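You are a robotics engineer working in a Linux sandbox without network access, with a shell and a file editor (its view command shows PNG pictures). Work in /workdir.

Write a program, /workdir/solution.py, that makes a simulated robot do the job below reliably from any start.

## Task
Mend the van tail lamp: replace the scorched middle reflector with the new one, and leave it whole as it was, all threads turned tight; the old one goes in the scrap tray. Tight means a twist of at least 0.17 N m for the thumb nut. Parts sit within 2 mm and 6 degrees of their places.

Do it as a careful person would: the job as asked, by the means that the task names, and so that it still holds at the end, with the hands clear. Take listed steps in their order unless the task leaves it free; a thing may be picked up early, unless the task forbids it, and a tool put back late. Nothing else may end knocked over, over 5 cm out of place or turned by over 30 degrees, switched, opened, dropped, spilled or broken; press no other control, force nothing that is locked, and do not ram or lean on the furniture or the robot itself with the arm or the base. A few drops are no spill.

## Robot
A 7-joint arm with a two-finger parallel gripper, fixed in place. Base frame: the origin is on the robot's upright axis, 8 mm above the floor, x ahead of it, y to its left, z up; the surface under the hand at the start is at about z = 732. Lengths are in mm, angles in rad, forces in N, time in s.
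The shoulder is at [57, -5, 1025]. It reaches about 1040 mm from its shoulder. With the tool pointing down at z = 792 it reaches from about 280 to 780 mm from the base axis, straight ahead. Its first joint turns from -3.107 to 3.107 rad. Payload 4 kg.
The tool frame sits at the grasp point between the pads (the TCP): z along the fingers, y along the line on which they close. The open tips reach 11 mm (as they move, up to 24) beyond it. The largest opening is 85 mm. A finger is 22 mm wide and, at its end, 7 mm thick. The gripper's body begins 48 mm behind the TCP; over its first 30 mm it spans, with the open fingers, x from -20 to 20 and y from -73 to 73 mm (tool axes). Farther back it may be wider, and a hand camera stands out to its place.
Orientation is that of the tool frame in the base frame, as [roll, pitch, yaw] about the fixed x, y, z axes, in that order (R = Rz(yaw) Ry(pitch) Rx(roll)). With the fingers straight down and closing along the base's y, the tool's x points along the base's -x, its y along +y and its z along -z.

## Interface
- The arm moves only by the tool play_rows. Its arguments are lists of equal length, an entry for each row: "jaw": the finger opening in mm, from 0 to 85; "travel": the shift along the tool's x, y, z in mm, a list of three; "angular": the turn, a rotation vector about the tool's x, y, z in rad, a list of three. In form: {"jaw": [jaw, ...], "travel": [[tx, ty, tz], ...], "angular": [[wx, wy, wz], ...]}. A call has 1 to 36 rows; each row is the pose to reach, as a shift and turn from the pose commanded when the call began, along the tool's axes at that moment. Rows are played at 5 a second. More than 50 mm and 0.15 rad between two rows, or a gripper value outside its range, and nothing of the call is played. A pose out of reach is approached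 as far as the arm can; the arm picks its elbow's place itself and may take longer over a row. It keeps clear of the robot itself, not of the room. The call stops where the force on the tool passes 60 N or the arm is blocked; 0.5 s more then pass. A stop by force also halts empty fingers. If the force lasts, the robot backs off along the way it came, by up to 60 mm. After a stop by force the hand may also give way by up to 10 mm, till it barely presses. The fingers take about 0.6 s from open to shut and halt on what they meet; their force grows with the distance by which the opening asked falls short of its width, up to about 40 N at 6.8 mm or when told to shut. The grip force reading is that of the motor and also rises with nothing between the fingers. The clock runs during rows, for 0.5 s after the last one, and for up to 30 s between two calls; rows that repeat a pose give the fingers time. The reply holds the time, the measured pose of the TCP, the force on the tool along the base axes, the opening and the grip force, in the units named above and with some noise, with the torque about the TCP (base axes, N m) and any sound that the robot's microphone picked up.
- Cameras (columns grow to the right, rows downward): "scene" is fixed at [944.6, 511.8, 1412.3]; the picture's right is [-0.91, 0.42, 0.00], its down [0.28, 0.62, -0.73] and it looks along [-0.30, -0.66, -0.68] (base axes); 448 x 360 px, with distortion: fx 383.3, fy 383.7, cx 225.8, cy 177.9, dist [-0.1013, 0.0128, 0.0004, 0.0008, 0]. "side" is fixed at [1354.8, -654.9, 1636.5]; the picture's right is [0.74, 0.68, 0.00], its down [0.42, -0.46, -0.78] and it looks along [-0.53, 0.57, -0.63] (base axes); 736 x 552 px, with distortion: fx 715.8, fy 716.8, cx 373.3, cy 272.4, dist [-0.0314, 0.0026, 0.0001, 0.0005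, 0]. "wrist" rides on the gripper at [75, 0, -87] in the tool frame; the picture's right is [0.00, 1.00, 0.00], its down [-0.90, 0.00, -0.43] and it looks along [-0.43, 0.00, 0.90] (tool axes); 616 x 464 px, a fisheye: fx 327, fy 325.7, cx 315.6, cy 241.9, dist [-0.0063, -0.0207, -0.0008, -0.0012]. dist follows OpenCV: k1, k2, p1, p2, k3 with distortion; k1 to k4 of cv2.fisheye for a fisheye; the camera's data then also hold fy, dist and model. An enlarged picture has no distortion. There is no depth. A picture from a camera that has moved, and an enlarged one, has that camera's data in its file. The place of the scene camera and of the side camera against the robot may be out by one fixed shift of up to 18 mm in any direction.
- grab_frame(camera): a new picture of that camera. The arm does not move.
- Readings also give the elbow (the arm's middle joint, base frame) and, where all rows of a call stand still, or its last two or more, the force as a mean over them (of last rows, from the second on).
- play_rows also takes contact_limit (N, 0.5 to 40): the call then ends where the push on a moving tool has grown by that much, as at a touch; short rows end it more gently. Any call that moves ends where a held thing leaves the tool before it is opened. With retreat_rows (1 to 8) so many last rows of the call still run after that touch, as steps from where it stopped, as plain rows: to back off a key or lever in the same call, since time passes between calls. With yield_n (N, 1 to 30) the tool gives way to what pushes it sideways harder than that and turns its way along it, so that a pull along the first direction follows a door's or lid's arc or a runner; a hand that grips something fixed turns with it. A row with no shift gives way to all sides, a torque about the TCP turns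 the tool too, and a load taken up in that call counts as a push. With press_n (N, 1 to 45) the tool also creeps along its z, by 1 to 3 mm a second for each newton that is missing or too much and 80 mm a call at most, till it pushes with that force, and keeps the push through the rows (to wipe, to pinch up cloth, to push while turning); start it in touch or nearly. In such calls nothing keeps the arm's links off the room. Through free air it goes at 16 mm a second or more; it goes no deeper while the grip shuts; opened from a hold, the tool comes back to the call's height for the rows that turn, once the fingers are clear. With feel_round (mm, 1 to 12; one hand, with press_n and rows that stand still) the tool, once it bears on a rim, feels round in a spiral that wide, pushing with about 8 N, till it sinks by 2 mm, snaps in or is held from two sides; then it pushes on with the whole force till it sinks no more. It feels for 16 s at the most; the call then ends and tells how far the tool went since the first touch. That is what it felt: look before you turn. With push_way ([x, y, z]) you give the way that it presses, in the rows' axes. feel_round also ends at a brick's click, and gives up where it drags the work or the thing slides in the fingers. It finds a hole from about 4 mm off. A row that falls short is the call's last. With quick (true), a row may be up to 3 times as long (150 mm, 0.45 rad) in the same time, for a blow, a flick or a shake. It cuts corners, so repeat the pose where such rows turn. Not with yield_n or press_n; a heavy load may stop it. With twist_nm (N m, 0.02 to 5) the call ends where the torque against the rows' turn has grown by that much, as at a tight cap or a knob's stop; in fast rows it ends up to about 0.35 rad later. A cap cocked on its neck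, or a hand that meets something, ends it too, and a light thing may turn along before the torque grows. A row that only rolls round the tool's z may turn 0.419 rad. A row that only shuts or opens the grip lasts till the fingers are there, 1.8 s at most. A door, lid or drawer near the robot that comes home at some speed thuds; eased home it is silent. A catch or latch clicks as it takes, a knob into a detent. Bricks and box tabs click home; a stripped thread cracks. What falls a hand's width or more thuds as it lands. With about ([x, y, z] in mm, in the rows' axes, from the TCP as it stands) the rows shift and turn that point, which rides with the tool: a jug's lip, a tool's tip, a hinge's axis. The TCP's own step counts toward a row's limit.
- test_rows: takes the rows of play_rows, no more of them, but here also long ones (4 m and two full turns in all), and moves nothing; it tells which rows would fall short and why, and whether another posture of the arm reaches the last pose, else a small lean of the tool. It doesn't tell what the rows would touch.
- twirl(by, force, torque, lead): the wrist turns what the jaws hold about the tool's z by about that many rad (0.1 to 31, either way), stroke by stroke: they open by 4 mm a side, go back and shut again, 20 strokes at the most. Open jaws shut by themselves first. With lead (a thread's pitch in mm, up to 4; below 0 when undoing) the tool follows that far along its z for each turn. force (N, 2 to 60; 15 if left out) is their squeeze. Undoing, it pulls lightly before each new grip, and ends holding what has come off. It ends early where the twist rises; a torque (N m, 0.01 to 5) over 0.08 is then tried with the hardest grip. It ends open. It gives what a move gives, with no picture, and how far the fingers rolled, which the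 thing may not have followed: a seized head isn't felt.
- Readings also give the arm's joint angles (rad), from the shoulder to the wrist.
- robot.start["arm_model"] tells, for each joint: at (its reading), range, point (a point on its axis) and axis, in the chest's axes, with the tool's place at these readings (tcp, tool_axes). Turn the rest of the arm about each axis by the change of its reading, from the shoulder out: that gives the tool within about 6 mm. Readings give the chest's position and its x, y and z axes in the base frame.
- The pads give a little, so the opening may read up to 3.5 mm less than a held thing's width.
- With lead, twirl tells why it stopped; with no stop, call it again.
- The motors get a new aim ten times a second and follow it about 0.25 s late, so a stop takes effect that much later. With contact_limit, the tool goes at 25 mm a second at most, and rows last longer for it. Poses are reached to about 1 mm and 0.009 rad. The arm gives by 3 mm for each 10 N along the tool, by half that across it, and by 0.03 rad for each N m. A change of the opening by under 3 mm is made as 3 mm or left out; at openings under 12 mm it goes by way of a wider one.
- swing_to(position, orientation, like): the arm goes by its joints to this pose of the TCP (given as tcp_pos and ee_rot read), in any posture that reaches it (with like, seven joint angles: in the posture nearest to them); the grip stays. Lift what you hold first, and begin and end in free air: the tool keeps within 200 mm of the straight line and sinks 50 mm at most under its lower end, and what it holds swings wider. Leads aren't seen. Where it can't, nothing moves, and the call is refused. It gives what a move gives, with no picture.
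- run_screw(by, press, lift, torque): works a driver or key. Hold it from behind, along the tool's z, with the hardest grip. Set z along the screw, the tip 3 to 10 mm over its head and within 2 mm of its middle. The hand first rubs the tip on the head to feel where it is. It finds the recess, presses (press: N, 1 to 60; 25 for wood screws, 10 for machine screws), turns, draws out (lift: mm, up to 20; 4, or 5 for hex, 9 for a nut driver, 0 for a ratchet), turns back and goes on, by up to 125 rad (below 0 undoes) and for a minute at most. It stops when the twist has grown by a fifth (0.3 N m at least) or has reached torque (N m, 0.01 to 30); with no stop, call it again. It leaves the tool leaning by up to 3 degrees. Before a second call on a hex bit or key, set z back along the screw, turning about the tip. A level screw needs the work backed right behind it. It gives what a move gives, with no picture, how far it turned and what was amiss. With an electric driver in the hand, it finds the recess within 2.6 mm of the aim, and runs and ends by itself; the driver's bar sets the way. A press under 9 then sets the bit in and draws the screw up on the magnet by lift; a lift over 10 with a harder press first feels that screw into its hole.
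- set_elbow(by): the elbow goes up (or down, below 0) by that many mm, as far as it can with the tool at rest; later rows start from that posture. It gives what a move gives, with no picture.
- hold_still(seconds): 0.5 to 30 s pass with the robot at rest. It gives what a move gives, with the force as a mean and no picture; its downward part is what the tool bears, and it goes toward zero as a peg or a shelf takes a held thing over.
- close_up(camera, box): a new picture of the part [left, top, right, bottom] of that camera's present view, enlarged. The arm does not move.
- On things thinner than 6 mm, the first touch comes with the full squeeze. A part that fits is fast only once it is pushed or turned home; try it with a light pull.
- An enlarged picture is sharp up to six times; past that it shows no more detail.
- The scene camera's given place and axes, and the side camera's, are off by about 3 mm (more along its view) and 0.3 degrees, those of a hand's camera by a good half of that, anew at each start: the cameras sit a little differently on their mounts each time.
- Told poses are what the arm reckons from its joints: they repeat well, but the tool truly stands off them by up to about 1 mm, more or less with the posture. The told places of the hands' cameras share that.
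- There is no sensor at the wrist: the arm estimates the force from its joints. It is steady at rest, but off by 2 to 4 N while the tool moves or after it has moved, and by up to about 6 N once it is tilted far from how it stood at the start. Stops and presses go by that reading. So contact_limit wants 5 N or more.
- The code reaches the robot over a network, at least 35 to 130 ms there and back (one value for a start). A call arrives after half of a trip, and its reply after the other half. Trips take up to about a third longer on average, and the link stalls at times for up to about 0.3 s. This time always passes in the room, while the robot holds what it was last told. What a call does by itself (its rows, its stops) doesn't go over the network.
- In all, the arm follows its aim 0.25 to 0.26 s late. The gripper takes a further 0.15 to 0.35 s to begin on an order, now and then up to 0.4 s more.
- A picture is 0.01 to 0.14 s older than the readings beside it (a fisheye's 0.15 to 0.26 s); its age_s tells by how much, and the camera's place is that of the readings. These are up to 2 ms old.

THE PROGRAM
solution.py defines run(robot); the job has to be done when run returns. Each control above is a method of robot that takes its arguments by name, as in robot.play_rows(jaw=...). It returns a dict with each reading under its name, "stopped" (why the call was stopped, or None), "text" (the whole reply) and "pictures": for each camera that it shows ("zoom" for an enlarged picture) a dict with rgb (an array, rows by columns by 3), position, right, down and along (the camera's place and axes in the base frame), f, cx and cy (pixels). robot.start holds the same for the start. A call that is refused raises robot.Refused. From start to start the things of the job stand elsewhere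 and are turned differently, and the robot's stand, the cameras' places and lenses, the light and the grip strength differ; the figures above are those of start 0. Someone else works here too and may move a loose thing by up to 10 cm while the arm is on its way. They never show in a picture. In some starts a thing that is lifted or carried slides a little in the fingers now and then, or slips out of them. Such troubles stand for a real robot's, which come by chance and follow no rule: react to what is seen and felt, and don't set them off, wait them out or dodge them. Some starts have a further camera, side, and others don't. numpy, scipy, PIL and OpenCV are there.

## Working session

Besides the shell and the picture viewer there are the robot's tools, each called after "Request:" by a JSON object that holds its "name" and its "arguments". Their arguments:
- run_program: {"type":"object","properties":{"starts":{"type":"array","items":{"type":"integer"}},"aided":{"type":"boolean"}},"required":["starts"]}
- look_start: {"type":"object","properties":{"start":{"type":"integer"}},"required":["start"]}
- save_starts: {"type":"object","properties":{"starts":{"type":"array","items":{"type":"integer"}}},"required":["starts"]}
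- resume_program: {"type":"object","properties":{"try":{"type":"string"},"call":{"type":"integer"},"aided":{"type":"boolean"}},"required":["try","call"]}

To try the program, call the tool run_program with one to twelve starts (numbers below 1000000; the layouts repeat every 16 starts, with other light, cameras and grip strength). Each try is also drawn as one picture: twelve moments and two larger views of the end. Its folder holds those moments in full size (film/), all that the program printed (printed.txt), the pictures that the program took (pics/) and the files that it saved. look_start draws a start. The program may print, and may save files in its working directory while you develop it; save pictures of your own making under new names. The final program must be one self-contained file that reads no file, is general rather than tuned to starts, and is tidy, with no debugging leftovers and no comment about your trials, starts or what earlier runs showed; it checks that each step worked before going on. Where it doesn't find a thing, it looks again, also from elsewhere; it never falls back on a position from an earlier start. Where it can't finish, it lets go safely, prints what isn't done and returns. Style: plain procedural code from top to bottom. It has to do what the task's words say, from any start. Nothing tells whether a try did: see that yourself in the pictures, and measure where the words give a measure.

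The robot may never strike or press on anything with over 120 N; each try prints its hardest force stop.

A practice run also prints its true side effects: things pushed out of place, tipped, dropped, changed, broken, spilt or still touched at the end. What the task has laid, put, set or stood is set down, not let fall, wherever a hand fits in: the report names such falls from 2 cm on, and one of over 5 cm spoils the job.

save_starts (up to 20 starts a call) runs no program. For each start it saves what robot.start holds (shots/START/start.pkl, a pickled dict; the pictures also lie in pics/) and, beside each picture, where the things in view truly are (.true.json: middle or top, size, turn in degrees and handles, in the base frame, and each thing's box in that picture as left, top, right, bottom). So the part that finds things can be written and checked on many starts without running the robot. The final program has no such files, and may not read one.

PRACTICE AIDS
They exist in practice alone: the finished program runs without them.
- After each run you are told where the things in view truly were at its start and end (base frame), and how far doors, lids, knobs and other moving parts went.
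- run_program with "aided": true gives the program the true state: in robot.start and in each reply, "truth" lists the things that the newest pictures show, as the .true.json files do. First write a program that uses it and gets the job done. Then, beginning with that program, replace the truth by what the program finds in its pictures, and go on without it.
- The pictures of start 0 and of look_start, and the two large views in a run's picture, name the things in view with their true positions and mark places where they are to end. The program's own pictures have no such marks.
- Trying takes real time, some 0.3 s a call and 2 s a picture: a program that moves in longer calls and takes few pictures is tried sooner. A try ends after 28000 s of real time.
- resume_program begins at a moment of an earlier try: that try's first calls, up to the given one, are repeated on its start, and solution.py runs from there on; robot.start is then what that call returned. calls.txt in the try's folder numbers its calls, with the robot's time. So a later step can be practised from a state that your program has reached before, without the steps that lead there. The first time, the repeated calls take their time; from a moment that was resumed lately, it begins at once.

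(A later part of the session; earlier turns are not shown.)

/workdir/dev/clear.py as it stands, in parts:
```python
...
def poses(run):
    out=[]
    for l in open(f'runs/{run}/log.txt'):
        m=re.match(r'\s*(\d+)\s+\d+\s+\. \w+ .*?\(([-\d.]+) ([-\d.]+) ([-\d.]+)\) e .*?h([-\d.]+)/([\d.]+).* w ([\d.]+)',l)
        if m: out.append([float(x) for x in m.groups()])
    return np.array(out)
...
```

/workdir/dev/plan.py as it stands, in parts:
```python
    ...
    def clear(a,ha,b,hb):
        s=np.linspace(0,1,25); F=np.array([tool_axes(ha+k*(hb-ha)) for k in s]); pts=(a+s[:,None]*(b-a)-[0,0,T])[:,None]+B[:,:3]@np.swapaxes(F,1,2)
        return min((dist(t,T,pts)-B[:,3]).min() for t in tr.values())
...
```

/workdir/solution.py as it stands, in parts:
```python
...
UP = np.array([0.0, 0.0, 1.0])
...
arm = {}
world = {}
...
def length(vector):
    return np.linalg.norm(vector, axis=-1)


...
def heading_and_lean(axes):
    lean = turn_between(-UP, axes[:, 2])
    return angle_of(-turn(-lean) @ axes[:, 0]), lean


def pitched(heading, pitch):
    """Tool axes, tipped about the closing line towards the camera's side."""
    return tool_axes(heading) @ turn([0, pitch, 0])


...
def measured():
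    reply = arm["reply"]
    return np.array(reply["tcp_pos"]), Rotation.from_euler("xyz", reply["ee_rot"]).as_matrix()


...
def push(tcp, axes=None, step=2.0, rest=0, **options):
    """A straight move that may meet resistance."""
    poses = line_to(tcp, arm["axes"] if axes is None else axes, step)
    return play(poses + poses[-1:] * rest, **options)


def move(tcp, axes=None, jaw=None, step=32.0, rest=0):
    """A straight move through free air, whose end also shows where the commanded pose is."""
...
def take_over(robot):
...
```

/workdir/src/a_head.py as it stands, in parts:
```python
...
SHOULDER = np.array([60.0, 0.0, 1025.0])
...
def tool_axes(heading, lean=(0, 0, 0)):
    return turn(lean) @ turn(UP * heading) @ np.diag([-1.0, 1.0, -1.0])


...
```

Request:
{"name": "run_program", "arguments": {"starts": [6008,6009,6010,6011,6012,6013,6014,6015,6016,6017,6018,6019]}}

```text
start 6008: the program ran to its end; ended at 1024 s after 488 calls; force stops 0; side effects: none; picture: runs/050_start6008/film.png
truly, at the start (base frame, mm): reflector middle [882.0, 20.0, 754.0], turned 68.0 degrees; amber bulb hood middle [714.0, -11.0, 790.0], turned 91.0 degrees; lamp lens middle [715.0, -71.0, 792.0], turned 91.0 degrees; lamp lens middle [714.0, -11.0, 792.0], turned 91.0 degrees; lamp lens middle [714.0, 49.0, 792.0], turned 91.0 degrees; lamp bezel middle [714.0, -11.0, 783.0], turned 91.0 degrees; thumb nut middle [716.0, -133.0, 795.0], turned 91.0 degrees; thumb nut middle [713.0, 111.0, 795.0], turned 91.0 degrees; scorched middle reflector middle [714.0, -11.0, 776.0], turned 91.0 degrees; lamp scrap top [668.0, -282.0, 748.0], turned 91.0 degrees; leaflet middle [394.0, -16.0, 876.0], turned 77.0 degrees; scrap tray middle [668.0,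 -282.0, 759.0], turned 91.0 degrees; parts box middle [332.0, -497.0, 794.0], turned 91.0 degrees
truly, at the end (base frame, mm): reflector middle [715.0, -11.0, 776.0], turned -23.0 degrees; amber bulb hood middle [715.0, -11.0, 790.0], turned 91.0 degrees; lamp lens middle [715.0, -71.0, 792.0], turned 91.0 degrees; lamp lens middle [714.0, -11.0, 792.0], turned 91.0 degrees; lamp lens middle [714.0, 49.0, 792.0], turned 91.0 degrees; lamp bezel middle [715.0, -11.0, 783.0], turned 91.0 degrees; thumb nut middle [716.0, -133.0, 795.0], turned 109.0 degrees; thumb nut middle [713.0, 111.0, 795.0], turned 127.0 degrees; scorched middle reflector middle [659.0, -277.0, 758.0], turned -180.0 degrees; lamp scrap top [668.0, -282.0, 748.0], turned 91.0 degrees; scrap tray middle [668.0, -282.0, 759.0], turned 91.0 degrees; leaflet middle [394.0, -16.0, 876.0], turned 77.0 degrees; bulb holder middle [651.0, 238.0, 752.0], turned 91.0 degrees
The lamp is whole again, with its new reflector; the old one is in the scrap tray.

start 6009: the program ran to its end; ended at 1047 s after 511 calls; force stops 0; side effects: none; picture: runs/050_start6009/film.png
truly, at the start (base frame, mm): reflector middle [797.0, -100.0, 743.0], turned 72.0 degrees; amber bulb hood middle [698.0, -79.0, 779.0], turned 86.0 degrees; lamp lens middle [694.0, -139.0, 781.0], turned 86.0 degrees; lamp lens middle [698.0, -79.0, 781.0], turned 86.0 degrees; lamp lens middle [702.0, -19.0, 781.0], turned 86.0 degrees; lamp bezel middle [698.0, -79.0, 772.0], turned 86.0 degrees; thumb nut middle [689.0, -201.0, 784.0], turned 86.0 degrees; thumb nut middle [707.0, 43.0, 784.0], turned 86.0 degrees; scorched middle reflector middle [698.0, -79.0, 765.0], turned 86.0 degrees; lamp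 scrap top [629.0, -345.0, 737.0], turned 86.0 degrees; leaflet middle [457.0, -47.0, 865.0], turned 92.0 degrees; bulb holder middle [656.0, 175.0, 741.0], turned 86.0 degrees
truly, at the end (base frame, mm): reflector middle [698.0, -79.0, 765.0], turned -14.0 degrees; amber bulb hood middle [699.0, -78.0, 779.0], turned 86.0 degrees; lamp lens middle [694.0, -139.0, 781.0], turned 86.0 degrees; lamp lens middle [699.0, -79.0, 781.0], turned 86.0 degrees; lamp lens middle [702.0, -19.0, 781.0], turned 86.0 degrees; lamp bezel middle [698.0, -78.0, 772.0], turned 86.0 degrees; thumb nut middle [689.0, -201.0, 784.0], turned 31.0 degrees; thumb nut middle [707.0, 43.0, 784.0], turned 114.0 degrees; scorched middle reflector middle [622.0, -339.0, 747.0], turned 176.0 degrees; lamp scrap top [629.0, -345.0, 737.0], turned 86.0 degrees; bulb holder middle [655.0, 175.0, 741.0], turned 86.0 degrees; leaflet middle [457.0, -47.0, 865.0], turned 92.0 degrees; scrap tray middle [629.0, -345.0, 748.0], turned 86.0 degrees
The lamp is whole again, with its new reflector; the old one is in the scrap tray.

start 6010: the program ran to its end; ended at 1133 s after 524 calls; force stops 0; side effects: none; picture: runs/050_start6010/film.png
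truly, at the start (base frame, mm): reflector middle [853.0, 68.0, 746.0], turned 122.0 degrees; amber bulb hood middle [747.0, -59.0, 782.0], turned 90.0 degrees; lamp lens middle [747.0, -119.0, 784.0], turned 90.0 degrees; lamp lens middle [747.0, -59.0, 784.0], turned 90.0 degrees; lamp lens middle [748.0, 1.0, 784.0], turned 90.0 degrees; lamp bezel middle [747.0, -59.0, 775.0], turned 90.0 degrees; thumb nut middle [746.0, -181.0, 787.0], turned 90.0 degrees; thumb nut middle [748.0, 63.0, 787.0], turned 90.0 degrees; scorched middle reflector middle [747.0, -59.0, 768.0], turned 90.0 degrees; lamp scrap top [695.0, -329.0, 740.0], turned 90.0 degrees; leaflet middle [511.0, 31.0, 869.0], turned 98.0 degrees; bulb holder middle [689.0, 191.0, 744.0], turned 90.0 degrees; scrap tray middle [695.0, -329.0, 751.0], turned 90.0 degrees
truly, at the end (base frame, mm): reflector middle [748.0, -59.0, 768.0], turned 27.0 degrees; amber bulb hood middle [748.0, -59.0, 782.0], turned 89.0 degrees; lamp lens middle [747.0, -119.0, 784.0], turned 90.0 degrees; lamp lens middle [747.0, -59.0, 784.0], turned 89.0 degrees; lamp lens middle [748.0, 1.0, 784.0], turned 90.0 degrees; lamp bezel middle [747.0, -58.0, 775.0], turned 89.0 degrees; thumb nut middle [746.0, -181.0, 787.0], turned 122.0 degrees; thumb nut middle [748.0, 63.0, 787.0], turned 110.0 degrees; scorched middle reflector middle [686.0, -323.0, 750.0], turned -180.0 degrees; lamp scrap top [695.0, -329.0, 740.0], turned 90.0 degrees; bulb holder middle [689.0, 190.0, 744.0], turned 89.0 degrees; leaflet middle [511.0, 31.0, 869.0], turned 98.0 degrees; scrap tray middle [695.0, -329.0, 751.0], turned 90.0 degrees
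The lamp is whole again, with its new reflector; the old one is in the scrap tray.

start 6011: the program ran to its end; ended at 929 s after 466 calls; force stops 0; side effects: none; picture: runs/050_start6011/film.png
truly, at the start (base frame, mm): reflector middle [299.0, -513.0, 760.0], turned -6.0 degrees; amber bulb hood middle [429.0, -499.0, 796.0], turned -129.0 degrees; lamp lens middle [467.0, -453.0, 798.0], turned -129.0 degrees; lamp lens middle [429.0, -499.0, 798.0], turned -129.0 degrees; lamp lens middle [390.0, -545.0, 798.0], turned -129.0 degrees; lamp bezel middle [429.0, -499.0, 789.0], turned -129.0 degrees; thumb nut middle [506.0, -405.0, 801.0], turned -129.0 degrees; thumb nut middle [351.0, -593.0, 801.0], turned -129.0 degrees; scorched middle reflector middle [429.0, -499.0, 782.0], turned -129.0 degrees; lamp scrap top [639.0, -322.0, 753.0], turned -129.0 degrees; scrap tray middle [639.0, -322.0, 764.0], turned -129.0 degrees
truly, at the end (base frame, mm): reflector middle [428.0, -499.0, 782.0], turned -71.0 degrees; amber bulb hood middle [429.0, -499.0, 796.0], turned -129.0 degrees; lamp lens middle [467.0, -453.0, 798.0], turned -129.0 degrees; lamp lens middle [428.0, -500.0, 798.0], turned -130.0 degrees; lamp lens middle [390.0, -545.0, 798.0], turned -129.0 degrees; lamp bezel middle [429.0, -499.0, 789.0], turned -129.0 degrees; thumb nut middle [506.0, -405.0, 801.0], turned -113.0 degrees; thumb nut middle [351.0, -593.0, 801.0], turned -93.0 degrees; scorched middle reflector middle [631.0, -317.0, 764.0], turned -52.0 degrees; lamp scrap top [639.0, -322.0, 753.0], turned -129.0 degrees; scrap tray middle [639.0, -322.0, 764.0], turned -129.0 degrees; leaflet middle [635.0, -634.0, 882.0], turned -121.0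 degrees; bulb holder middle [316.0, -730.0, 757.0], turned -130.0 degrees
The lamp is whole again, with its new reflector; the old one is in the scrap tray.

start 6012: the program ran to its end; ended at 1062 s after 501 calls; force stops 0; side effects: none; picture: runs/050_start6012/film.png
truly, at the start (base frame, mm): reflector middle [800.0, 311.0, 756.0], turned 115.0 degrees; amber bulb hood middle [752.0, 101.0, 792.0], turned 95.0 degrees; lamp lens middle [757.0, 42.0, 794.0], turned 95.0 degrees; lamp lens middle [752.0, 101.0, 794.0], turned 95.0 degrees; lamp lens middle [747.0, 161.0, 794.0], turned 95.0 degrees; lamp bezel middle [751.0, 101.0, 785.0], turned 95.0 degrees; thumb nut middle [762.0, -20.0, 797.0], turned 95.0 degrees; thumb nut middle [741.0, 223.0, 797.0], turned 95.0 degrees; scorched middle reflector middle [752.0, 101.0, 778.0], turned 95.0 degrees; lamp scrap top [724.0, -172.0, 750.0], turned 95.0 degrees; leaflet middle [418.0, -39.0, 879.0], turned 88.0 degrees
truly, at the end (base frame, mm): reflector middle [751.0, 102.0, 778.0], turned -172.0 degrees; amber bulb hood middle [752.0, 102.0, 792.0], turned 50.0 degrees; lamp lens middle [757.0, 42.0, 794.0], turned 95.0 degrees; lamp lens middle [752.0, 102.0, 794.0], turned 95.0 degrees; lamp lens middle [747.0, 161.0, 794.0], turned 95.0 degrees; lamp bezel middle [752.0, 102.0, 785.0], turned 95.0 degrees; thumb nut middle [762.0, -20.0, 797.0], turned 117.0 degrees; thumb nut middle [741.0, 223.0, 797.0], turned 131.0 degrees; scorched middle reflector middle [715.0, -168.0, 760.0], turned 5.0 degrees; lamp scrap top [724.0, -172.0, 750.0], turned 95.0 degrees; scrap tray middle [724.0, -172.0, 761.0], turned 95.0 degrees; leaflet middle [418.0, -39.0, 879.0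], turned 88.0 degrees; bulb holder middle [671.0, 346.0, 754.0], turned 95.0 degrees
The lamp is whole again, with its new reflector; the old one is in the scrap tray.

start 6013: the program ran to its end; ended at 1086 s after 537 calls; force stops 0; side effects: none; picture: runs/050_start6013/film.png
truly, at the start (base frame, mm): reflector middle [887.0, 3.0, 748.0], turned -103.0 degrees; amber bulb hood middle [742.0, -57.0, 784.0], turned 92.0 degrees; lamp lens middle [744.0, -117.0, 786.0], turned 92.0 degrees; lamp lens middle [742.0, -57.0, 786.0], turned 92.0 degrees; lamp lens middle [739.0, 3.0, 786.0], turned 92.0 degrees; lamp bezel middle [741.0, -57.0, 777.0], turned 92.0 degrees; thumb nut middle [746.0, -179.0, 789.0], turned 92.0 degrees; thumb nut middle [737.0, 65.0, 789.0], turned 92.0 degrees; scorched middle reflector middle [742.0, -57.0, 770.0], turned 92.0 degrees; lamp scrap top [701.0, -329.0, 742.0], turned 92.0 degrees; leaflet middle [490.0, -50.0, 870.0], turned 102.0 degrees; parts box middle [369.0, -551.0, 788.0], turned 92.0 degrees
truly, at the end (base frame, mm): reflector middle [742.0, -57.0, 770.0], turned 169.0 degrees; amber bulb hood middle [742.0, -57.0, 784.0], turned 91.0 degrees; lamp lens middle [744.0, -117.0, 786.0], turned 92.0 degrees; lamp lens middle [741.0, -57.0, 786.0], turned 92.0 degrees; lamp lens middle [739.0, 3.0, 786.0], turned 92.0 degrees; lamp bezel middle [742.0, -57.0, 777.0], turned 92.0 degrees; thumb nut middle [746.0, -179.0, 789.0], turned 116.0 degrees; thumb nut middle [737.0, 65.0, 789.0], turned 128.0 degrees; scorched middle reflector middle [694.0, -324.0, 752.0], turned -178.0 degrees; lamp scrap top [701.0, -329.0, 742.0], turned 92.0 degrees; scrap tray middle [701.0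, -329.0, 753.0], turned 92.0 degrees; leaflet middle [490.0, -50.0, 870.0], turned 102.0 degrees; bulb holder middle [672.0, 191.0, 746.0], turned 92.0 degrees
The bezel has to be taken again: the fingers are 48 mm apart.
The lamp is whole again, with its new reflector; the old one is in the scrap tray.

start 6014: the program ran to its end; ended at 896 s after 456 calls; force stops 0; side effects: none; picture: runs/050_start6014/film.png
truly, at the start (base frame, mm): reflector middle [544.0, -253.0, 743.0], turned -9.0 degrees; amber bulb hood middle [671.0, -136.0, 779.0], turned -91.0 degrees; lamp lens middle [672.0, -76.0, 781.0], turned -91.0 degrees; lamp lens middle [671.0, -136.0, 781.0], turned -91.0 degrees; lamp lens middle [670.0, -196.0, 781.0], turned -91.0 degrees; lamp bezel middle [671.0, -136.0, 772.0], turned -91.0 degrees; thumb nut middle [672.0, -14.0, 784.0], turned -91.0 degrees; thumb nut middle [670.0, -258.0, 784.0], turned -91.0 degrees; scorched middle reflector middle [671.0, -136.0, 765.0], turned -91.0 degrees; lamp scrap top [724.0, 133.0, 736.0], turned -91.0 degrees; scrap tray middle [724.0, 133.0, 747.0], turned -91.0 degrees
truly, at the end (base frame, mm): reflector middle [671.0, -136.0, 765.0], turned -72.0 degrees; amber bulb hood middle [671.0, -136.0, 779.0], turned -91.0 degrees; lamp lens middle [672.0, -76.0, 781.0], turned -91.0 degrees; lamp lens middle [671.0, -137.0, 781.0], turned -91.0 degrees; lamp lens middle [670.0, -196.0, 781.0], turned -91.0 degrees; lamp bezel middle [672.0, -136.0, 772.0], turned -91.0 degrees; thumb nut middle [672.0, -14.0, 784.0], turned -75.0 degrees; thumb nut middle [670.0, -258.0, 784.0], turned -53.0 degrees; scorched middle reflector middle [715.0, 132.0, 747.0], turned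 3.0 degrees; lamp scrap top [724.0, 133.0, 736.0], turned -91.0 degrees; scrap tray middle [724.0, 133.0, 747.0], turned -91.0 degrees; leaflet middle [970.0, -116.0, 865.0], turned -78.0 degrees; bulb holder middle [728.0, -387.0, 740.0], turned -90.0 degrees
The lamp is whole again, with its new reflector; the old one is in the scrap tray.

start 6015: the program ran to its end; ended at 1050 s after 486 calls; force stops 0; side effects: none; picture: runs/050_start6015/film.png
truly, at the start (base frame, mm): reflector middle [59.0, -546.0, 751.0], turned 139.0 degrees; amber bulb hood middle [353.0, -560.0, 788.0], turned -138.0 degrees; lamp lens middle [397.0, -520.0, 790.0], turned -138.0 degrees; lamp lens middle [353.0, -560.0, 790.0], turned -138.0 degrees; lamp lens middle [309.0, -601.0, 790.0], turned -138.0 degrees; lamp bezel middle [353.0, -560.0, 781.0], turned -138.0 degrees; thumb nut middle [443.0, -478.0, 792.0], turned -138.0 degrees; thumb nut middle [263.0, -643.0, 792.0], turned -138.0 degrees; scorched middle reflector middle [353.0, -560.0, 773.0], turned -138.0 degrees; lamp scrap top [586.0, -415.0, 745.0], turned -138.0 degrees; scrap tray middle [586.0, -415.0, 756.0], turned -138.0 degrees
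truly, at the end (base frame, mm): reflector middle [353.0, -561.0, 773.0], turned 121.0 degrees; amber bulb hood middle [353.0, -560.0, 788.0], turned -138.0 degrees; lamp lens middle [397.0, -520.0, 790.0], turned -138.0 degrees; lamp lens middle [354.0, -561.0, 790.0], turned -138.0 degrees; lamp lens middle [309.0, -601.0, 790.0], turned -138.0 degrees; lamp bezel middle [353.0, -560.0, 781.0], turned -138.0 degrees; thumb nut middle [443.0, -478.0, 792.0], turned -116.0 degrees; thumb nut middle [263.0, -643.0, 792.0], turned -101.0 degrees; scorched middle reflector middle [580.0, -409.0, 755.0], turned -47.0 degrees; lamp scrap top [586.0, -415.0, 745.0], turned -138.0 degrees; scrap tray middle [586.0, -415.0, 756.0], turned -138.0 degrees; leaflet middle [589.0, -757.0, 874.0], turned -124.0 degrees; bulb holder middle [209.0, -772.0, 749.0], turned -137.0 degrees
The lamp is whole again, with its new reflector; the old one is in the scrap tray.

start 6016: the program ran to its end; ended at 577 s after 303 calls; force stops 0; side effects: none; picture: runs/050_start6016/film.png
truly, at the start (base frame, mm): reflector middle [894.0, 112.0, 759.0], turned 61.0 degrees; amber bulb hood middle [714.0, 32.0, 796.0], turned 93.0 degrees; lamp lens middle [718.0, -28.0, 798.0], turned 93.0 degrees; lamp lens middle [714.0, 32.0, 798.0], turned 93.0 degrees; lamp lens middle [711.0, 92.0, 798.0], turned 93.0 degrees; lamp bezel middle [714.0, 32.0, 789.0], turned 93.0 degrees; thumb nut middle [722.0, -90.0, 800.0], turned 93.0 degrees; thumb nut middle [707.0, 154.0, 800.0], turned 93.0 degrees; scorched middle reflector middle [714.0, 32.0, 781.0], turned 93.0 degrees; lamp scrap top [681.0, -240.0, 753.0], turned 93.0 degrees; parts box middle [354.0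, -471.0, 799.0], turned 93.0 degrees; leaflet middle [412.0, -8.0, 882.0], turned 100.0 degrees
truly, at the end (base frame, mm): reflector middle [636.0, 385.0, 759.0], turned -13.0 degrees; amber bulb hood middle [594.0, 96.0, 763.0], turned 78.0 degrees; lamp lens middle [718.0, -28.0, 798.0], turned 93.0 degrees; lamp lens middle [611.0, 24.0, 766.0], turned 168.0 degrees; lamp lens middle [711.0, 92.0, 798.0], turned 93.0 degrees; lamp bezel middle [522.0, 289.0, 754.0], turned 99.0 degrees; bulb middle [641.0, 253.0, 772.0], turned 114.0 degrees; thumb nut middle [626.0, -88.0, 756.0], turned 3.0 degrees; thumb nut middle [610.0, 152.0, 756.0], turned -5.0 degrees; scorched middle reflector middle [671.0, -235.0, 763.0], turned -177.0 degrees; lamp scrap top [681.0, -240.0, 753.0], turned 93.0 degrees; bulb holder middle [639.0, 278.0, 757.0], turned 93.0 degrees; spray can middle [293.0, 538.0, 849.0], turned 93.0 degrees; leaflet middle [425.0, -10.0, 882.0], turned 98.0 degrees
The bezel has to be taken again: it slipped out of the fingers.
Stopped, as the arm didn't get where it was sent: out of reach.
Not done: put on (new reflector)
Not done: put bulb in (bulb)
Not done: put on (hood)
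Not done: put on (lens)
Not done: put on (bezel)
Not done: put nut on (first nut)
Not done: put nut on (second nut)

start 6017: the program ran to its end; ended at 987 s after 477 calls; force stops 0; side effects: none; picture: runs/050_start6017/film.png
truly, at the start (base frame, mm): reflector middle [745.0, 143.0, 751.0], turned 178.0 degrees; amber bulb hood middle [706.0, -36.0, 787.0], turned 88.0 degrees; lamp lens middle [704.0, -96.0, 789.0], turned 88.0 degrees; lamp lens middle [706.0, -36.0, 789.0], turned 88.0 degrees; lamp lens middle [708.0, 24.0, 789.0], turned 88.0 degrees; lamp bezel middle [706.0, -36.0, 780.0], turned 88.0 degrees; thumb nut middle [701.0, -158.0, 792.0], turned 88.0 degrees; thumb nut middle [711.0, 86.0, 792.0], turned 88.0 degrees; scorched middle reflector middle [706.0, -36.0, 773.0], turned 88.0 degrees; lamp scrap top [646.0, -304.0, 744.0], turned 88.0 degrees; leaflet middle [403.0, -22.0, 873.0], turned 76.0 degrees; bulb holder middle [655.0, 216.0, 748.0], turned 88.0 degrees
truly, at the end (base frame, mm): reflector middle [706.0, -36.0, 773.0], turned 14.0 degrees; amber bulb hood middle [706.0, -35.0, 787.0], turned 88.0 degrees; lamp lens middle [704.0, -96.0, 789.0], turned 88.0 degrees; lamp lens middle [706.0, -36.0, 789.0], turned 87.0 degrees; lamp lens middle [708.0, 24.0, 789.0], turned 88.0 degrees; lamp bezel middle [706.0, -35.0, 780.0], turned 88.0 degrees; thumb nut middle [701.0, -158.0, 792.0], turned 123.0 degrees; thumb nut middle [711.0, 86.0, 792.0], turned 109.0 degrees; scorched middle reflector middle [638.0, -299.0, 755.0], turned 173.0 degrees; lamp scrap top [646.0, -304.0, 744.0], turned 88.0 degrees; bulb holder middle [655.0, 216.0, 748.0], turned 88.0 degrees; leaflet middle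 [403.0, -22.0, 873.0], turned 76.0 degrees; scrap tray middle [646.0, -304.0, 755.0], turned 88.0 degrees
The lamp is whole again, with its new reflector; the old one is in the scrap tray.

start 6018: the program ran to its end; ended at 951 s after 478 calls; force stops 0; side effects: none; picture: runs/050_start6018/film.png
truly, at the start (base frame, mm): reflector middle [758.0, 216.0, 759.0], turned 169.0 degrees; amber bulb hood middle [724.0, -27.0, 795.0], turned 96.0 degrees; lamp lens middle [730.0, -86.0, 797.0], turned 96.0 degrees; lamp lens middle [724.0, -27.0, 797.0], turned 96.0 degrees; lamp lens middle [717.0, 33.0, 797.0], turned 96.0 degrees; lamp bezel middle [724.0, -27.0, 788.0], turned 96.0 degrees; thumb nut middle [736.0, -148.0, 800.0], turned 96.0 degrees; thumb nut middle [711.0, 95.0, 800.0], turned 96.0 degrees; scorched middle reflector middle [724.0, -27.0, 781.0], turned 96.0 degrees; lamp scrap top [702.0, -300.0, 753.0], turned 96.0 degrees; leaflet middle [396.0, -78.0, 881.0], turned 92.0 degrees; scrap tray middle [702.0, -300.0, 764.0], turned 96.0 degrees; parts box middle [385.0, -544.0, 799.0], turned 96.0 degrees
truly, at the end (base frame, mm): reflector middle [724.0, -26.0, 781.0], turned 67.0 degrees; amber bulb hood middle [724.0, -26.0, 795.0], turned 96.0 degrees; lamp lens middle [730.0, -86.0, 797.0], turned 96.0 degrees; lamp lens middle [724.0, -27.0, 797.0], turned 96.0 degrees; lamp lens middle [717.0, 33.0, 797.0], turned 96.0 degrees; lamp bezel middle [724.0, -26.0, 788.0], turned 96.0 degrees; thumb nut middle [736.0, -148.0, 800.0], turned 119.0 degrees; thumb nut middle [711.0, 95.0, 800.0], turned 127.0 degrees; scorched middle reflector middle [693.0, -297.0, 763.0], turned -174.0 degrees; lamp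 scrap top [702.0, -300.0, 753.0], turned 96.0 degrees; scrap tray middle [702.0, -300.0, 764.0], turned 96.0 degrees; leaflet middle [396.0, -78.0, 881.0], turned 92.0 degrees; bulb holder middle [638.0, 216.0, 757.0], turned 96.0 degrees
The lamp is whole again, with its new reflector; the old one is in the scrap tray.

start 6019: the program ran to its end; ended at 1110 s after 517 calls; force stops 0; side effects: none; picture: runs/050_start6019/film.png
truly, at the start (base frame, mm): reflector middle [755.0, 171.0, 749.0], turned -172.0 degrees; amber bulb hood middle [709.0, -65.0, 786.0], turned 85.0 degrees; lamp lens middle [703.0, -125.0, 788.0], turned 85.0 degrees; lamp lens middle [709.0, -65.0, 788.0], turned 85.0 degrees; lamp lens middle [714.0, -5.0, 788.0], turned 85.0 degrees; lamp bezel middle [708.0, -65.0, 779.0], turned 85.0 degrees; thumb nut middle [697.0, -187.0, 790.0], turned 85.0 degrees; thumb nut middle [720.0, 56.0, 790.0], turned 85.0 degrees; scorched middle reflector middle [709.0, -65.0, 771.0], turned 85.0 degrees; lamp scrap top [634.0, -329.0, 743.0], turned 85.0 degrees; parts box middle [275.0, -507.0, 789.0], turned 85.0 degrees; leaflet middle [453.0, 60.0, 872.0], turned 101.0 degrees; scrap tray middle [634.0, -329.0, 754.0], turned 85.0 degrees
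truly, at the end (base frame, mm): reflector middle [709.0, -65.0, 771.0], turned 78.0 degrees; amber bulb hood middle [709.0, -65.0, 786.0], turned 75.0 degrees; lamp lens middle [703.0, -125.0, 788.0], turned 85.0 degrees; lamp lens middle [709.0, -65.0, 788.0], turned 85.0 degrees; lamp lens middle [714.0, -5.0, 788.0], turned 85.0 degrees; lamp bezel middle [709.0, -65.0, 779.0], turned 85.0 degrees; thumb nut middle [697.0, -187.0, 790.0], turned 129.0 degrees; thumb nut middle [720.0, 56.0, 790.0], turned 110.0 degrees; scorched middle reflector middle [627.0, -325.0, 753.0], turned 175.0 degrees; lamp scrap top [634.0, -329.0, 743.0], turned 85.0 degrees; bulb holder middle [672.0, 189.0, 747.0], turned 85.0 degrees; leaflet middle [453.0, 60.0, 872.0], turned 101.0 degrees; scrap tray middle [634.0, -329.0, 754.0], turned 85.0 degrees
The lamp is whole again, with its new reflector; the old one is in the scrap tray.
```

View /workdir/runs/050_start6016/film.png

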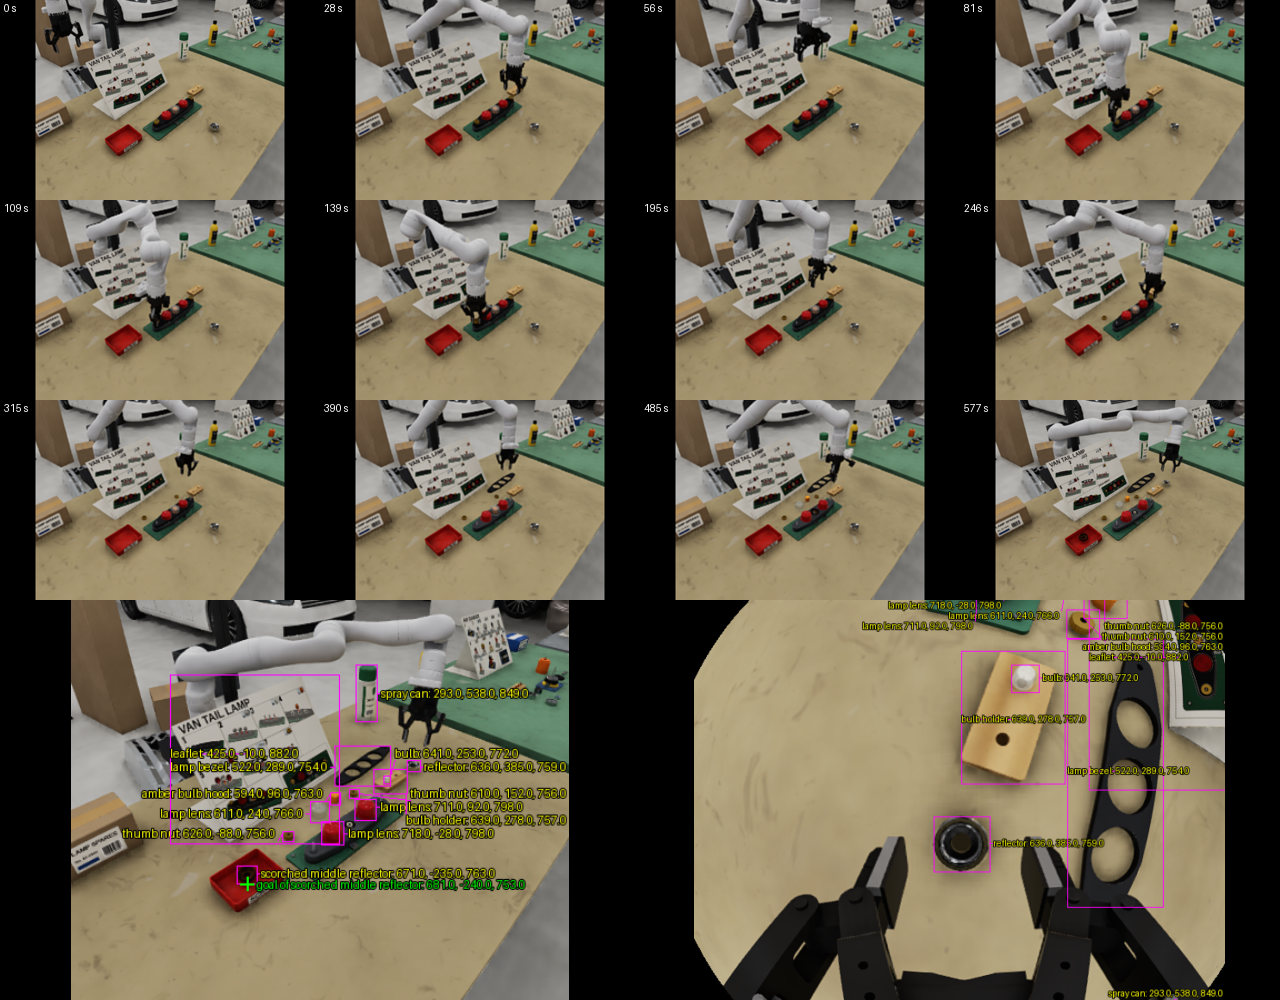

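```bash
cd /workdir && cp -r src /tmp/src_050; cp solution.py /tmp/solution_050.py; tail -22 runs/050_start6016/calls.txt | tr '\n' ';'; echo; awk '/persist put_on new/{p=1} /persist put_bulb/{p=0} p' runs/043_start5008/log.txt | grep -E "\. (play|set_)|stopover|>" | sed -E "s/ +/ /g; s/\.0+\b//g; s/ e \([^)]*\)//; s/ F .* w/ w/; s/ g [0-9.]+//" | cut -c1-110 | head -48
```

```text
282 544.3 s close_up;283 545.3 s play_rows;284 547.1 s play_rows;285 548.8 s play_rows;286 550.8 s play_rows;287 551.9 s play_rows;288 555.1 s play_rows;289 555.9 s play_rows;290 556.6 s play_rows;291 560.5 s play_rows;292 561.3 s play_rows;293 562.1 s set_elbow;294 563.1 s play_rows;295 564.0 s play_rows;296 566.3 s play_rows;297 566.3 s close_up;298 568.5 s play_rows;299 571.8 s play_rows;300 573.0 s play_rows;301 574.3 s play_rows;302 575.7 s play_rows;303 577.0 s play_rows;
 249 500 >persist put_on new reflector
 249 500 >locate new reflector
 249 500 >travel (884 110.9 18.1) h-3.008/0.440 54
 250 501 . play 2 (670.8 -235.7 108.3) h-3.079/0.005 w 54.30 j7 0.21 el499 
 250 501 =best_stopover None 
 251 504 . play 13 (885.8 109.8 106.7) h-3.009/0.434 w 54.30 j7 -0.15 el431 
 252 505 . play 1 (883.4 111.3 108.4) h-3.008/0.436 w 54.30 j7 -0.16 el435 
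 253 507 . play 4 (883.1 110.5 75.1) h-3.008/0.436 w 54.30 j7 -0.18 el424 
 254 507 >parking_place new reflector
 254 507 >travel (641.7 384.1 0) h-1.961/0
 255 508 . play 2 (883.4 111.7 108) h-3.010/0.440 w 54.30 j7 -0.17 el434 
 255 508 =best_stopover None 
 256 512 . play 12 (642 385 107.2) h-1.966/0.002 w 85.20 j7 0.42 el440 
 257 512 >locate new reflector
 257 512 >travel (885.2 110.6 18.1) h-3.008/0.440 54
 257 512 =best_stopover None 
 258 516 . play 12 (885.5 110.8 108) h-3.008/0.440 w 54.30 j7 -0.17 el432 
 259 518 . play 4 (885.6 111.3 75) h-3.008/0.440 w 54.30 j7 -0.18 el420 
 260 518 >grasp new reflector h-3.008/0.440
 261 519 . play 1 (888.6 111.5 62.9) h-3.008/0.438 w 54.30 j7 -0.17 el411 
 262 521 . play 6 conta=8 (888.9 111.5 36.3) h-3.008/0.438 w 54.30 j7 -0.18 el396 
 263 523 . play 1 (888.6 111.7 36.9) h-3.010/0.446 w 39.30 j7 -0.18 el399 
 263 523 >lift new reflector
 264 525 . play 7 conta=9 (888.5 111.7 62.8) h-3.011/0.440 w 39.30 j7 -0.17 el410 
 264 525 >travel (639.9 379.8 36.9) h-1.961/0.440
 265 526 . play 3 (888.5 111.9 106.4) h-3.011/0.440 w 39.30 j7 -0.15 el427 
 266 527 . play 1 (889.2 111.5 108.9) h-3.011/0.440 w 39.30 j7 -0.14 el427 
 266 527 =best_stopover None 
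 267 530 . play 12 (639.2 378.7 108.9) h-1.964/0.445 w 39.30 j7 0.33 el509 
 267 530 >lower REFLECTOR (641.7 384.1 0) h-1.961/0.440
 268 532 . play 7 (640.1 379.5 65.8) h-1.964/0.443 w 39.30 j7 0.33 el487 
 268 532 >look_at_hold REFLECTOR
 270 534 . play 3 (640.2 380.1 54.5) h-1.955/0.434 w 39.30 j7 0.33 el482 
 271 538 . play 12 conta=6 (640.3 380.1 37.5) h-1.957/0.438 was ask
 272 539 . play 1 (639.8 379.5 37.3) h-1.957/0.438 w 54 j7 0.33 el473 
 273 540 . play 3 (639.5 379.7 67.8) h-1.957/0.438 w 54 j7 0.33 el489 
 273 540 >locate new reflector
 273 540 >travel (641.7 384.1 20) h-1.961/0 54
 274 541 . play 3 (639.7 380.6 108) h-1.957/0.438 w 54 j7 0.35 el510 
 274 541 =best_stopover None 
 275 543 . play 4 (641.5 383.7 107.5) h-1.962/0.002 w 54 j7 0.43 el442 
 276 544 . play 4 (641.8 383.9 74.9) h-1.962/0.003 w 54 j7 0.42 el432 
 277 544 >grasp new reflector h-1.961/0
 278 546 . play 1 (642 384.3 59.5) h-1.962/0.002 w 54 j7 0.41 el424 
 279 547 . play 6 conta=8 (642 383.6 33.2) h-1.962/0.003 w 54 j7 0.41 el413 
 280 549 . play 1 (642 383.7 33.5) h-1.962/0.003 w 39.30 j7 0.41 el414 
 280 549 >lift new reflector
 281 551 . play 7 conta=9 (642.4 384.2 59.2) h-1.962/0.003 w 39.30 j7 0.42 el426 
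```

```bash
cd /workdir && cat src/*.py > solution.py && cat >> solution.py <<'EOF'

def run(robot):
    np.set_printoptions(precision=2,suppress=True)
    world.update(bench=750); take_over(robot); arm['jaw']=0
    def show(t):
        r=arm['reply']; h,l=heading_and_lean(measured()[1]); print(t,r['tcp_pos'],'%.2f %.2f'%(h,length(l)),np.array(r['joint angles']),r['elbow'])
    show('start')
    h=heading_and_lean(arm['axes'])[0]
    move(arm['tcp']); show('still')
    arm['reply']=robot.set_elbow(by=300); show('elbow'); print(arm['reply']['text'][:200])
    move(arm['tcp'],pitched(h,0.11)); show('l1')
    move(arm['tcp'],pitched(h,0.44)); show('l2')
    move(arm['tcp']-45*UP); show('down')
    move(arm['tcp']+45*UP); show('up')
    for p in (0.33,0.22,0.11,0):
        push(arm['tcp'],pitched(h,p)); show('back')
EOF
```

```text
(no output)
```

Request:
{"name": "resume_program", "arguments": {"try": "050_start6016", "call": 291}}

```text
start 6016: the program ran to its end; ended at 572 s after 12 calls; force stops 0; side effects: van reflector1 is still touched; picture: runs/051_start6016/film.png
truly, at the start (base frame, mm): reflector middle [894.0, 112.0, 759.0], turned 61.0 degrees; amber bulb hood middle [714.0, 32.0, 796.0], turned 93.0 degrees; lamp lens middle [718.0, -28.0, 798.0], turned 93.0 degrees; lamp lens middle [714.0, 32.0, 798.0], turned 93.0 degrees; lamp lens middle [711.0, 92.0, 798.0], turned 93.0 degrees; lamp bezel middle [714.0, 32.0, 789.0], turned 93.0 degrees; thumb nut middle [722.0, -90.0, 800.0], turned 93.0 degrees; thumb nut middle [707.0, 154.0, 800.0], turned 93.0 degrees; scorched middle reflector middle [714.0, 32.0, 781.0], turned 93.0 degrees; lamp scrap top [681.0, -240.0, 753.0], turned 93.0 degrees; parts box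 middle [354.0, -471.0, 799.0], turned 93.0 degrees; leaflet middle [412.0, -8.0, 882.0], turned 100.0 degrees
truly, at the end (base frame, mm): reflector middle [627.0, 394.0, 832.0], turned -10.0 degrees; amber bulb hood middle [594.0, 96.0, 763.0], turned 78.0 degrees; lamp lens middle [718.0, -28.0, 798.0], turned 93.0 degrees; lamp lens middle [611.0, 24.0, 766.0], turned 168.0 degrees; lamp lens middle [711.0, 92.0, 798.0], turned 93.0 degrees; lamp bezel middle [522.0, 289.0, 754.0], turned 99.0 degrees; bulb middle [641.0, 253.0, 772.0], turned 114.0 degrees; thumb nut middle [626.0, -88.0, 756.0], turned 3.0 degrees; thumb nut middle [610.0, 152.0, 756.0], turned -5.0 degrees; scorched middle reflector middle [671.0, -235.0, 763.0], turned -177.0 degrees; lamp scrap top [681.0, -240.0, 753.0], turned 93.0 degrees; bulb holder middle [639.0, 278.0, 757.0], turned 93.0 degrees; spray can middle [293.0, 538.0, 849.0], turned 93.0 degrees; leaflet middle [412.0, -8.0, 882.0], turned 100.0 degrees
start [629.5, 388.2, 857.4] 1.97 0.46 [ 0.78  1.41 -0.53  0.05  0.96  1.84 -1.89] [361.1, 286.2, 1095.0]
still [630.0, 387.9, 856.7] 1.97 0.46 [ 0.78  1.41 -0.53  0.04  0.96  1.84 -1.88] [360.9, 286.0, 1092.9]
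elbow [630.0, 387.9, 856.8] 1.97 0.46 [ 0.78  1.41 -0.53  0.04  0.96  1.84 -1.88] [361.0, 286.0, 1094.0]
time_s: 562.4
tcp_pos: [630.0, 387.9, 856.8]
ee_rot: [-3.133, -0.457, -1.176]
force: [-2.0, 1.6, 0.2]
moment: [-0.07, -0.19, -0.03]
grip_width: 39.1
grasp_force: 47.9
joint angles: [0.775, 1.414, -0.5
l1 [629.6, 388.3, 858.3] 1.97 0.11 [ 0.53  1.21 -0.63  0.48  0.69  1.58 -1.98] [403.2, 190.9, 1175.0]
l2 [628.6, 387.5, 856.9] 1.97 0.44 [ 0.77  1.4  -0.43  0.06  0.85  1.84 -1.88] [362.9, 283.0, 1098.1]
down [629.1, 387.3, 813.5] 1.96 0.44 [ 0.75  1.41 -0.38  0.18  0.78  1.74 -1.96] [368.9, 277.1, 1094.1]
up [629.0, 387.5, 856.9] 1.97 0.44 [ 0.77  1.42 -0.36  0.02  0.79  1.86 -1.86] [360.9, 286.0, 1091.8]
back [629.0, 388.2, 857.9] 1.97 0.34 [ 0.69  1.29 -0.37  0.28  0.67  1.72 -1.94] [373.9, 254.0, 1143.0]
back [629.2, 387.8, 857.9] 1.97 0.22 [ 0.62  1.22 -0.43  0.43  0.61  1.61 -1.96] [385.1, 223.2, 1170.9]
back [628.8, 388.2, 857.9] 1.97 0.11 [ 0.55  1.19 -0.48  0.49  0.55  1.56 -1.95] [395.9, 199.1, 1181.9]
back [629.3, 388.7, 857.9] 1.97 0.00 [ 0.47  1.16 -0.53  0.58  0.49  1.47 -1.93] [404.9, 170.0, 1194.9]
```

```bash
cd /workdir && cat > dev/stretch.py <<'EOF'
import sys
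__name__='x'
exec(open('/workdir/dev/clear.py').read())
print('failed pose', length(np.array([629.5,388.2,857.4])-310*pitched(1.97,0.46)[:,2]-SHOULDER), 'j4=.28:',length(np.array([629,388.2,857.9])-310*pitched(1.97,0.34)[:,2]-SHOULDER))
for r in sorted(glob.glob('runs/'+sys.argv[1])):
    run=os.path.basename(r); P=poses(run); res=[]
    for a,b in zip(P[2:-1],P[3:]):
        if max(a[5],b[5])>0.6: continue
        la,lb=(heading_and_lean(pitched(q[4],q[5]))[1] for q in (a,b))
        d=[length(a[1:4]+s*(b[1:4]-a[1:4])-310*tool_axes(0,la+s*(lb-la))[:,2]-SHOULDER) for s in np.linspace(0,1,9)]
        res.append((max(d),int(b[0]),int(np.argmax(d))))
    res.sort(reverse=True); print(run,' '.join('%.0f@%d/%d'%x for x in res[:8]))
EOF
python3 dev/stretch.py '043*'; python3 dev/stretch.py '033*300[0-3]' | tail -4; cat dev/plan.py | head -50
```

```text
failed pose 737.3130109282604 j4=.28: 727.349569608276
043_start5004 989@253/0 989@252/8 989@254/0 971@251/8 970@255/0 965@91/0 965@90/8 965@89/8
043_start5005 992@287/0 992@286/8 992@288/0 976@375/0 976@374/8 975@373/8 975@191/0 975@190/8
043_start5006 974@345/0 974@344/8 974@129/0 974@128/8 974@127/8 974@346/0 969@213/0 969@212/8
043_start5007 972@214/0 972@213/8 972@212/8 971@273/0 971@272/8 971@274/0 962@211/8 956@275/0
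043_start5008 999@263/0 999@262/8 998@264/0 980@261/8 980@265/0 975@280/0 975@279/8 974@281/0
043_start5009 976@249/0 976@248/8 976@250/0 958@247/8 957@251/0 947@245/8 938@240/0 938@239/8
043_start5010 977@255/0 977@254/8 977@256/0 973@238/0 973@237/8 973@239/0 971@269/0 971@268/8
043_start5011 973@329/0 973@328/8 972@192/0 972@191/8 972@190/8 972@330/0 972@262/0 972@261/8
043_start5012 991@257/0 991@256/8 991@255/8 974@254/8 972@258/0 962@248/0 962@246/8 962@252/8
043_start5013 992@264/0 992@263/8 992@265/0 975@280/0 975@279/8 974@266/0 974@281/0 974@262/8
043_start5014 977@252/0 977@251/8 976@253/0 972@267/0 972@266/8 972@265/8 958@250/8 958@254/0
043_start5015 994@251/0 994@250/8 992@252/0 975@253/0 975@249/8 974@235/0 974@234/8 974@267/0
033_start3000 991@255/0 991@254/8 990@256/0 972@253/8 972@257/0 971@252/8 961@245/0 961@243/8
033_start3001 979@265/0 979@264/8 979@266/0 977@175/0 977@174/8 977@349/0 977@348/8 977@176/0
033_start3002 987@261/0 987@260/8 987@259/8 977@245/0 977@244/8 977@243/8 974@192/0 974@191/8
033_start3003 977@351/0 977@350/8 976@352/0 976@129/0 976@128/0 976@127/8 970@271/0 970@270/8
exec(open('/workdir/dev/clear.py').read().split("if __name__")[0])
seen=set()
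for r in sorted(glob.glob('runs/033_*'))+sorted(glob.glob('runs/024_*'))+sorted(glob.glob('runs/022_*')):
    run=os.path.basename(r); lay=int(run.split('start')[1])%16
    if lay in seen: continue
    try: pics,_=load_run(run)
    except Exception: continue
    seen.add(lay); tr,T=talls(run)
    for name, part in (("plate", PLATE),("housing",HOUSING), ("fittings", FITTINGS)): remember(name, part, world["lamp"], world["along"])
    def clear(a,ha,b,hb):
        s=np.linspace(0,1,25); F=np.array([tool_axes(ha+k*(hb-ha)) for k in s]); pts=(a+s[:,None]*(b-a)-[0,0,T])[:,None]+B[:,:3]@np.swapaxes(F,1,2)
        return min((dist(t,T,pts)-B[:,3]).min() for t in tr.values())
    def go(a,ha,b,hb):
        a,b=over(a,108),over(b,108); arm.update(tcp=a,axes=tool_axes(ha),reply={'joint angles':[0]*6+[wrap(ha-easy_heading(a))]})
        ha=heading_and_lean(arm['axes'])[0]; hb=ha+swing_for(b,hb); st=best_stopover(b,hb,[])
        return min(clear(b,hb,over(b,25),hb),*([clear(a,ha,*st),clear(*st,b,hb)] if st else [clear(a,ha,b,hb)]))
    out=[];last=None
    for n in ('second nut','first nut','bezel','lens','hood'):
        t=things[n]; p,h=free_place(n); c=go(t['place'],t['heading'],p,h)
        if last: c=min(c,go(*last,p,h))
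        out.append('%s d%.0f c%.0f'%(n[:3],length(flat(p-t['place'])),c)); remember(n,t['part'],p,h); last=p,h
    t=things['new reflector']
    if needed_pitch(t['place']):
        p,h=free_place('new reflector'); out.append('ref d%.0f c%.0f'%(length(flat(p-t['place'])),go(p,h,world['lamp'],world['along'])))
    print(lay,' | '.join(out))
```

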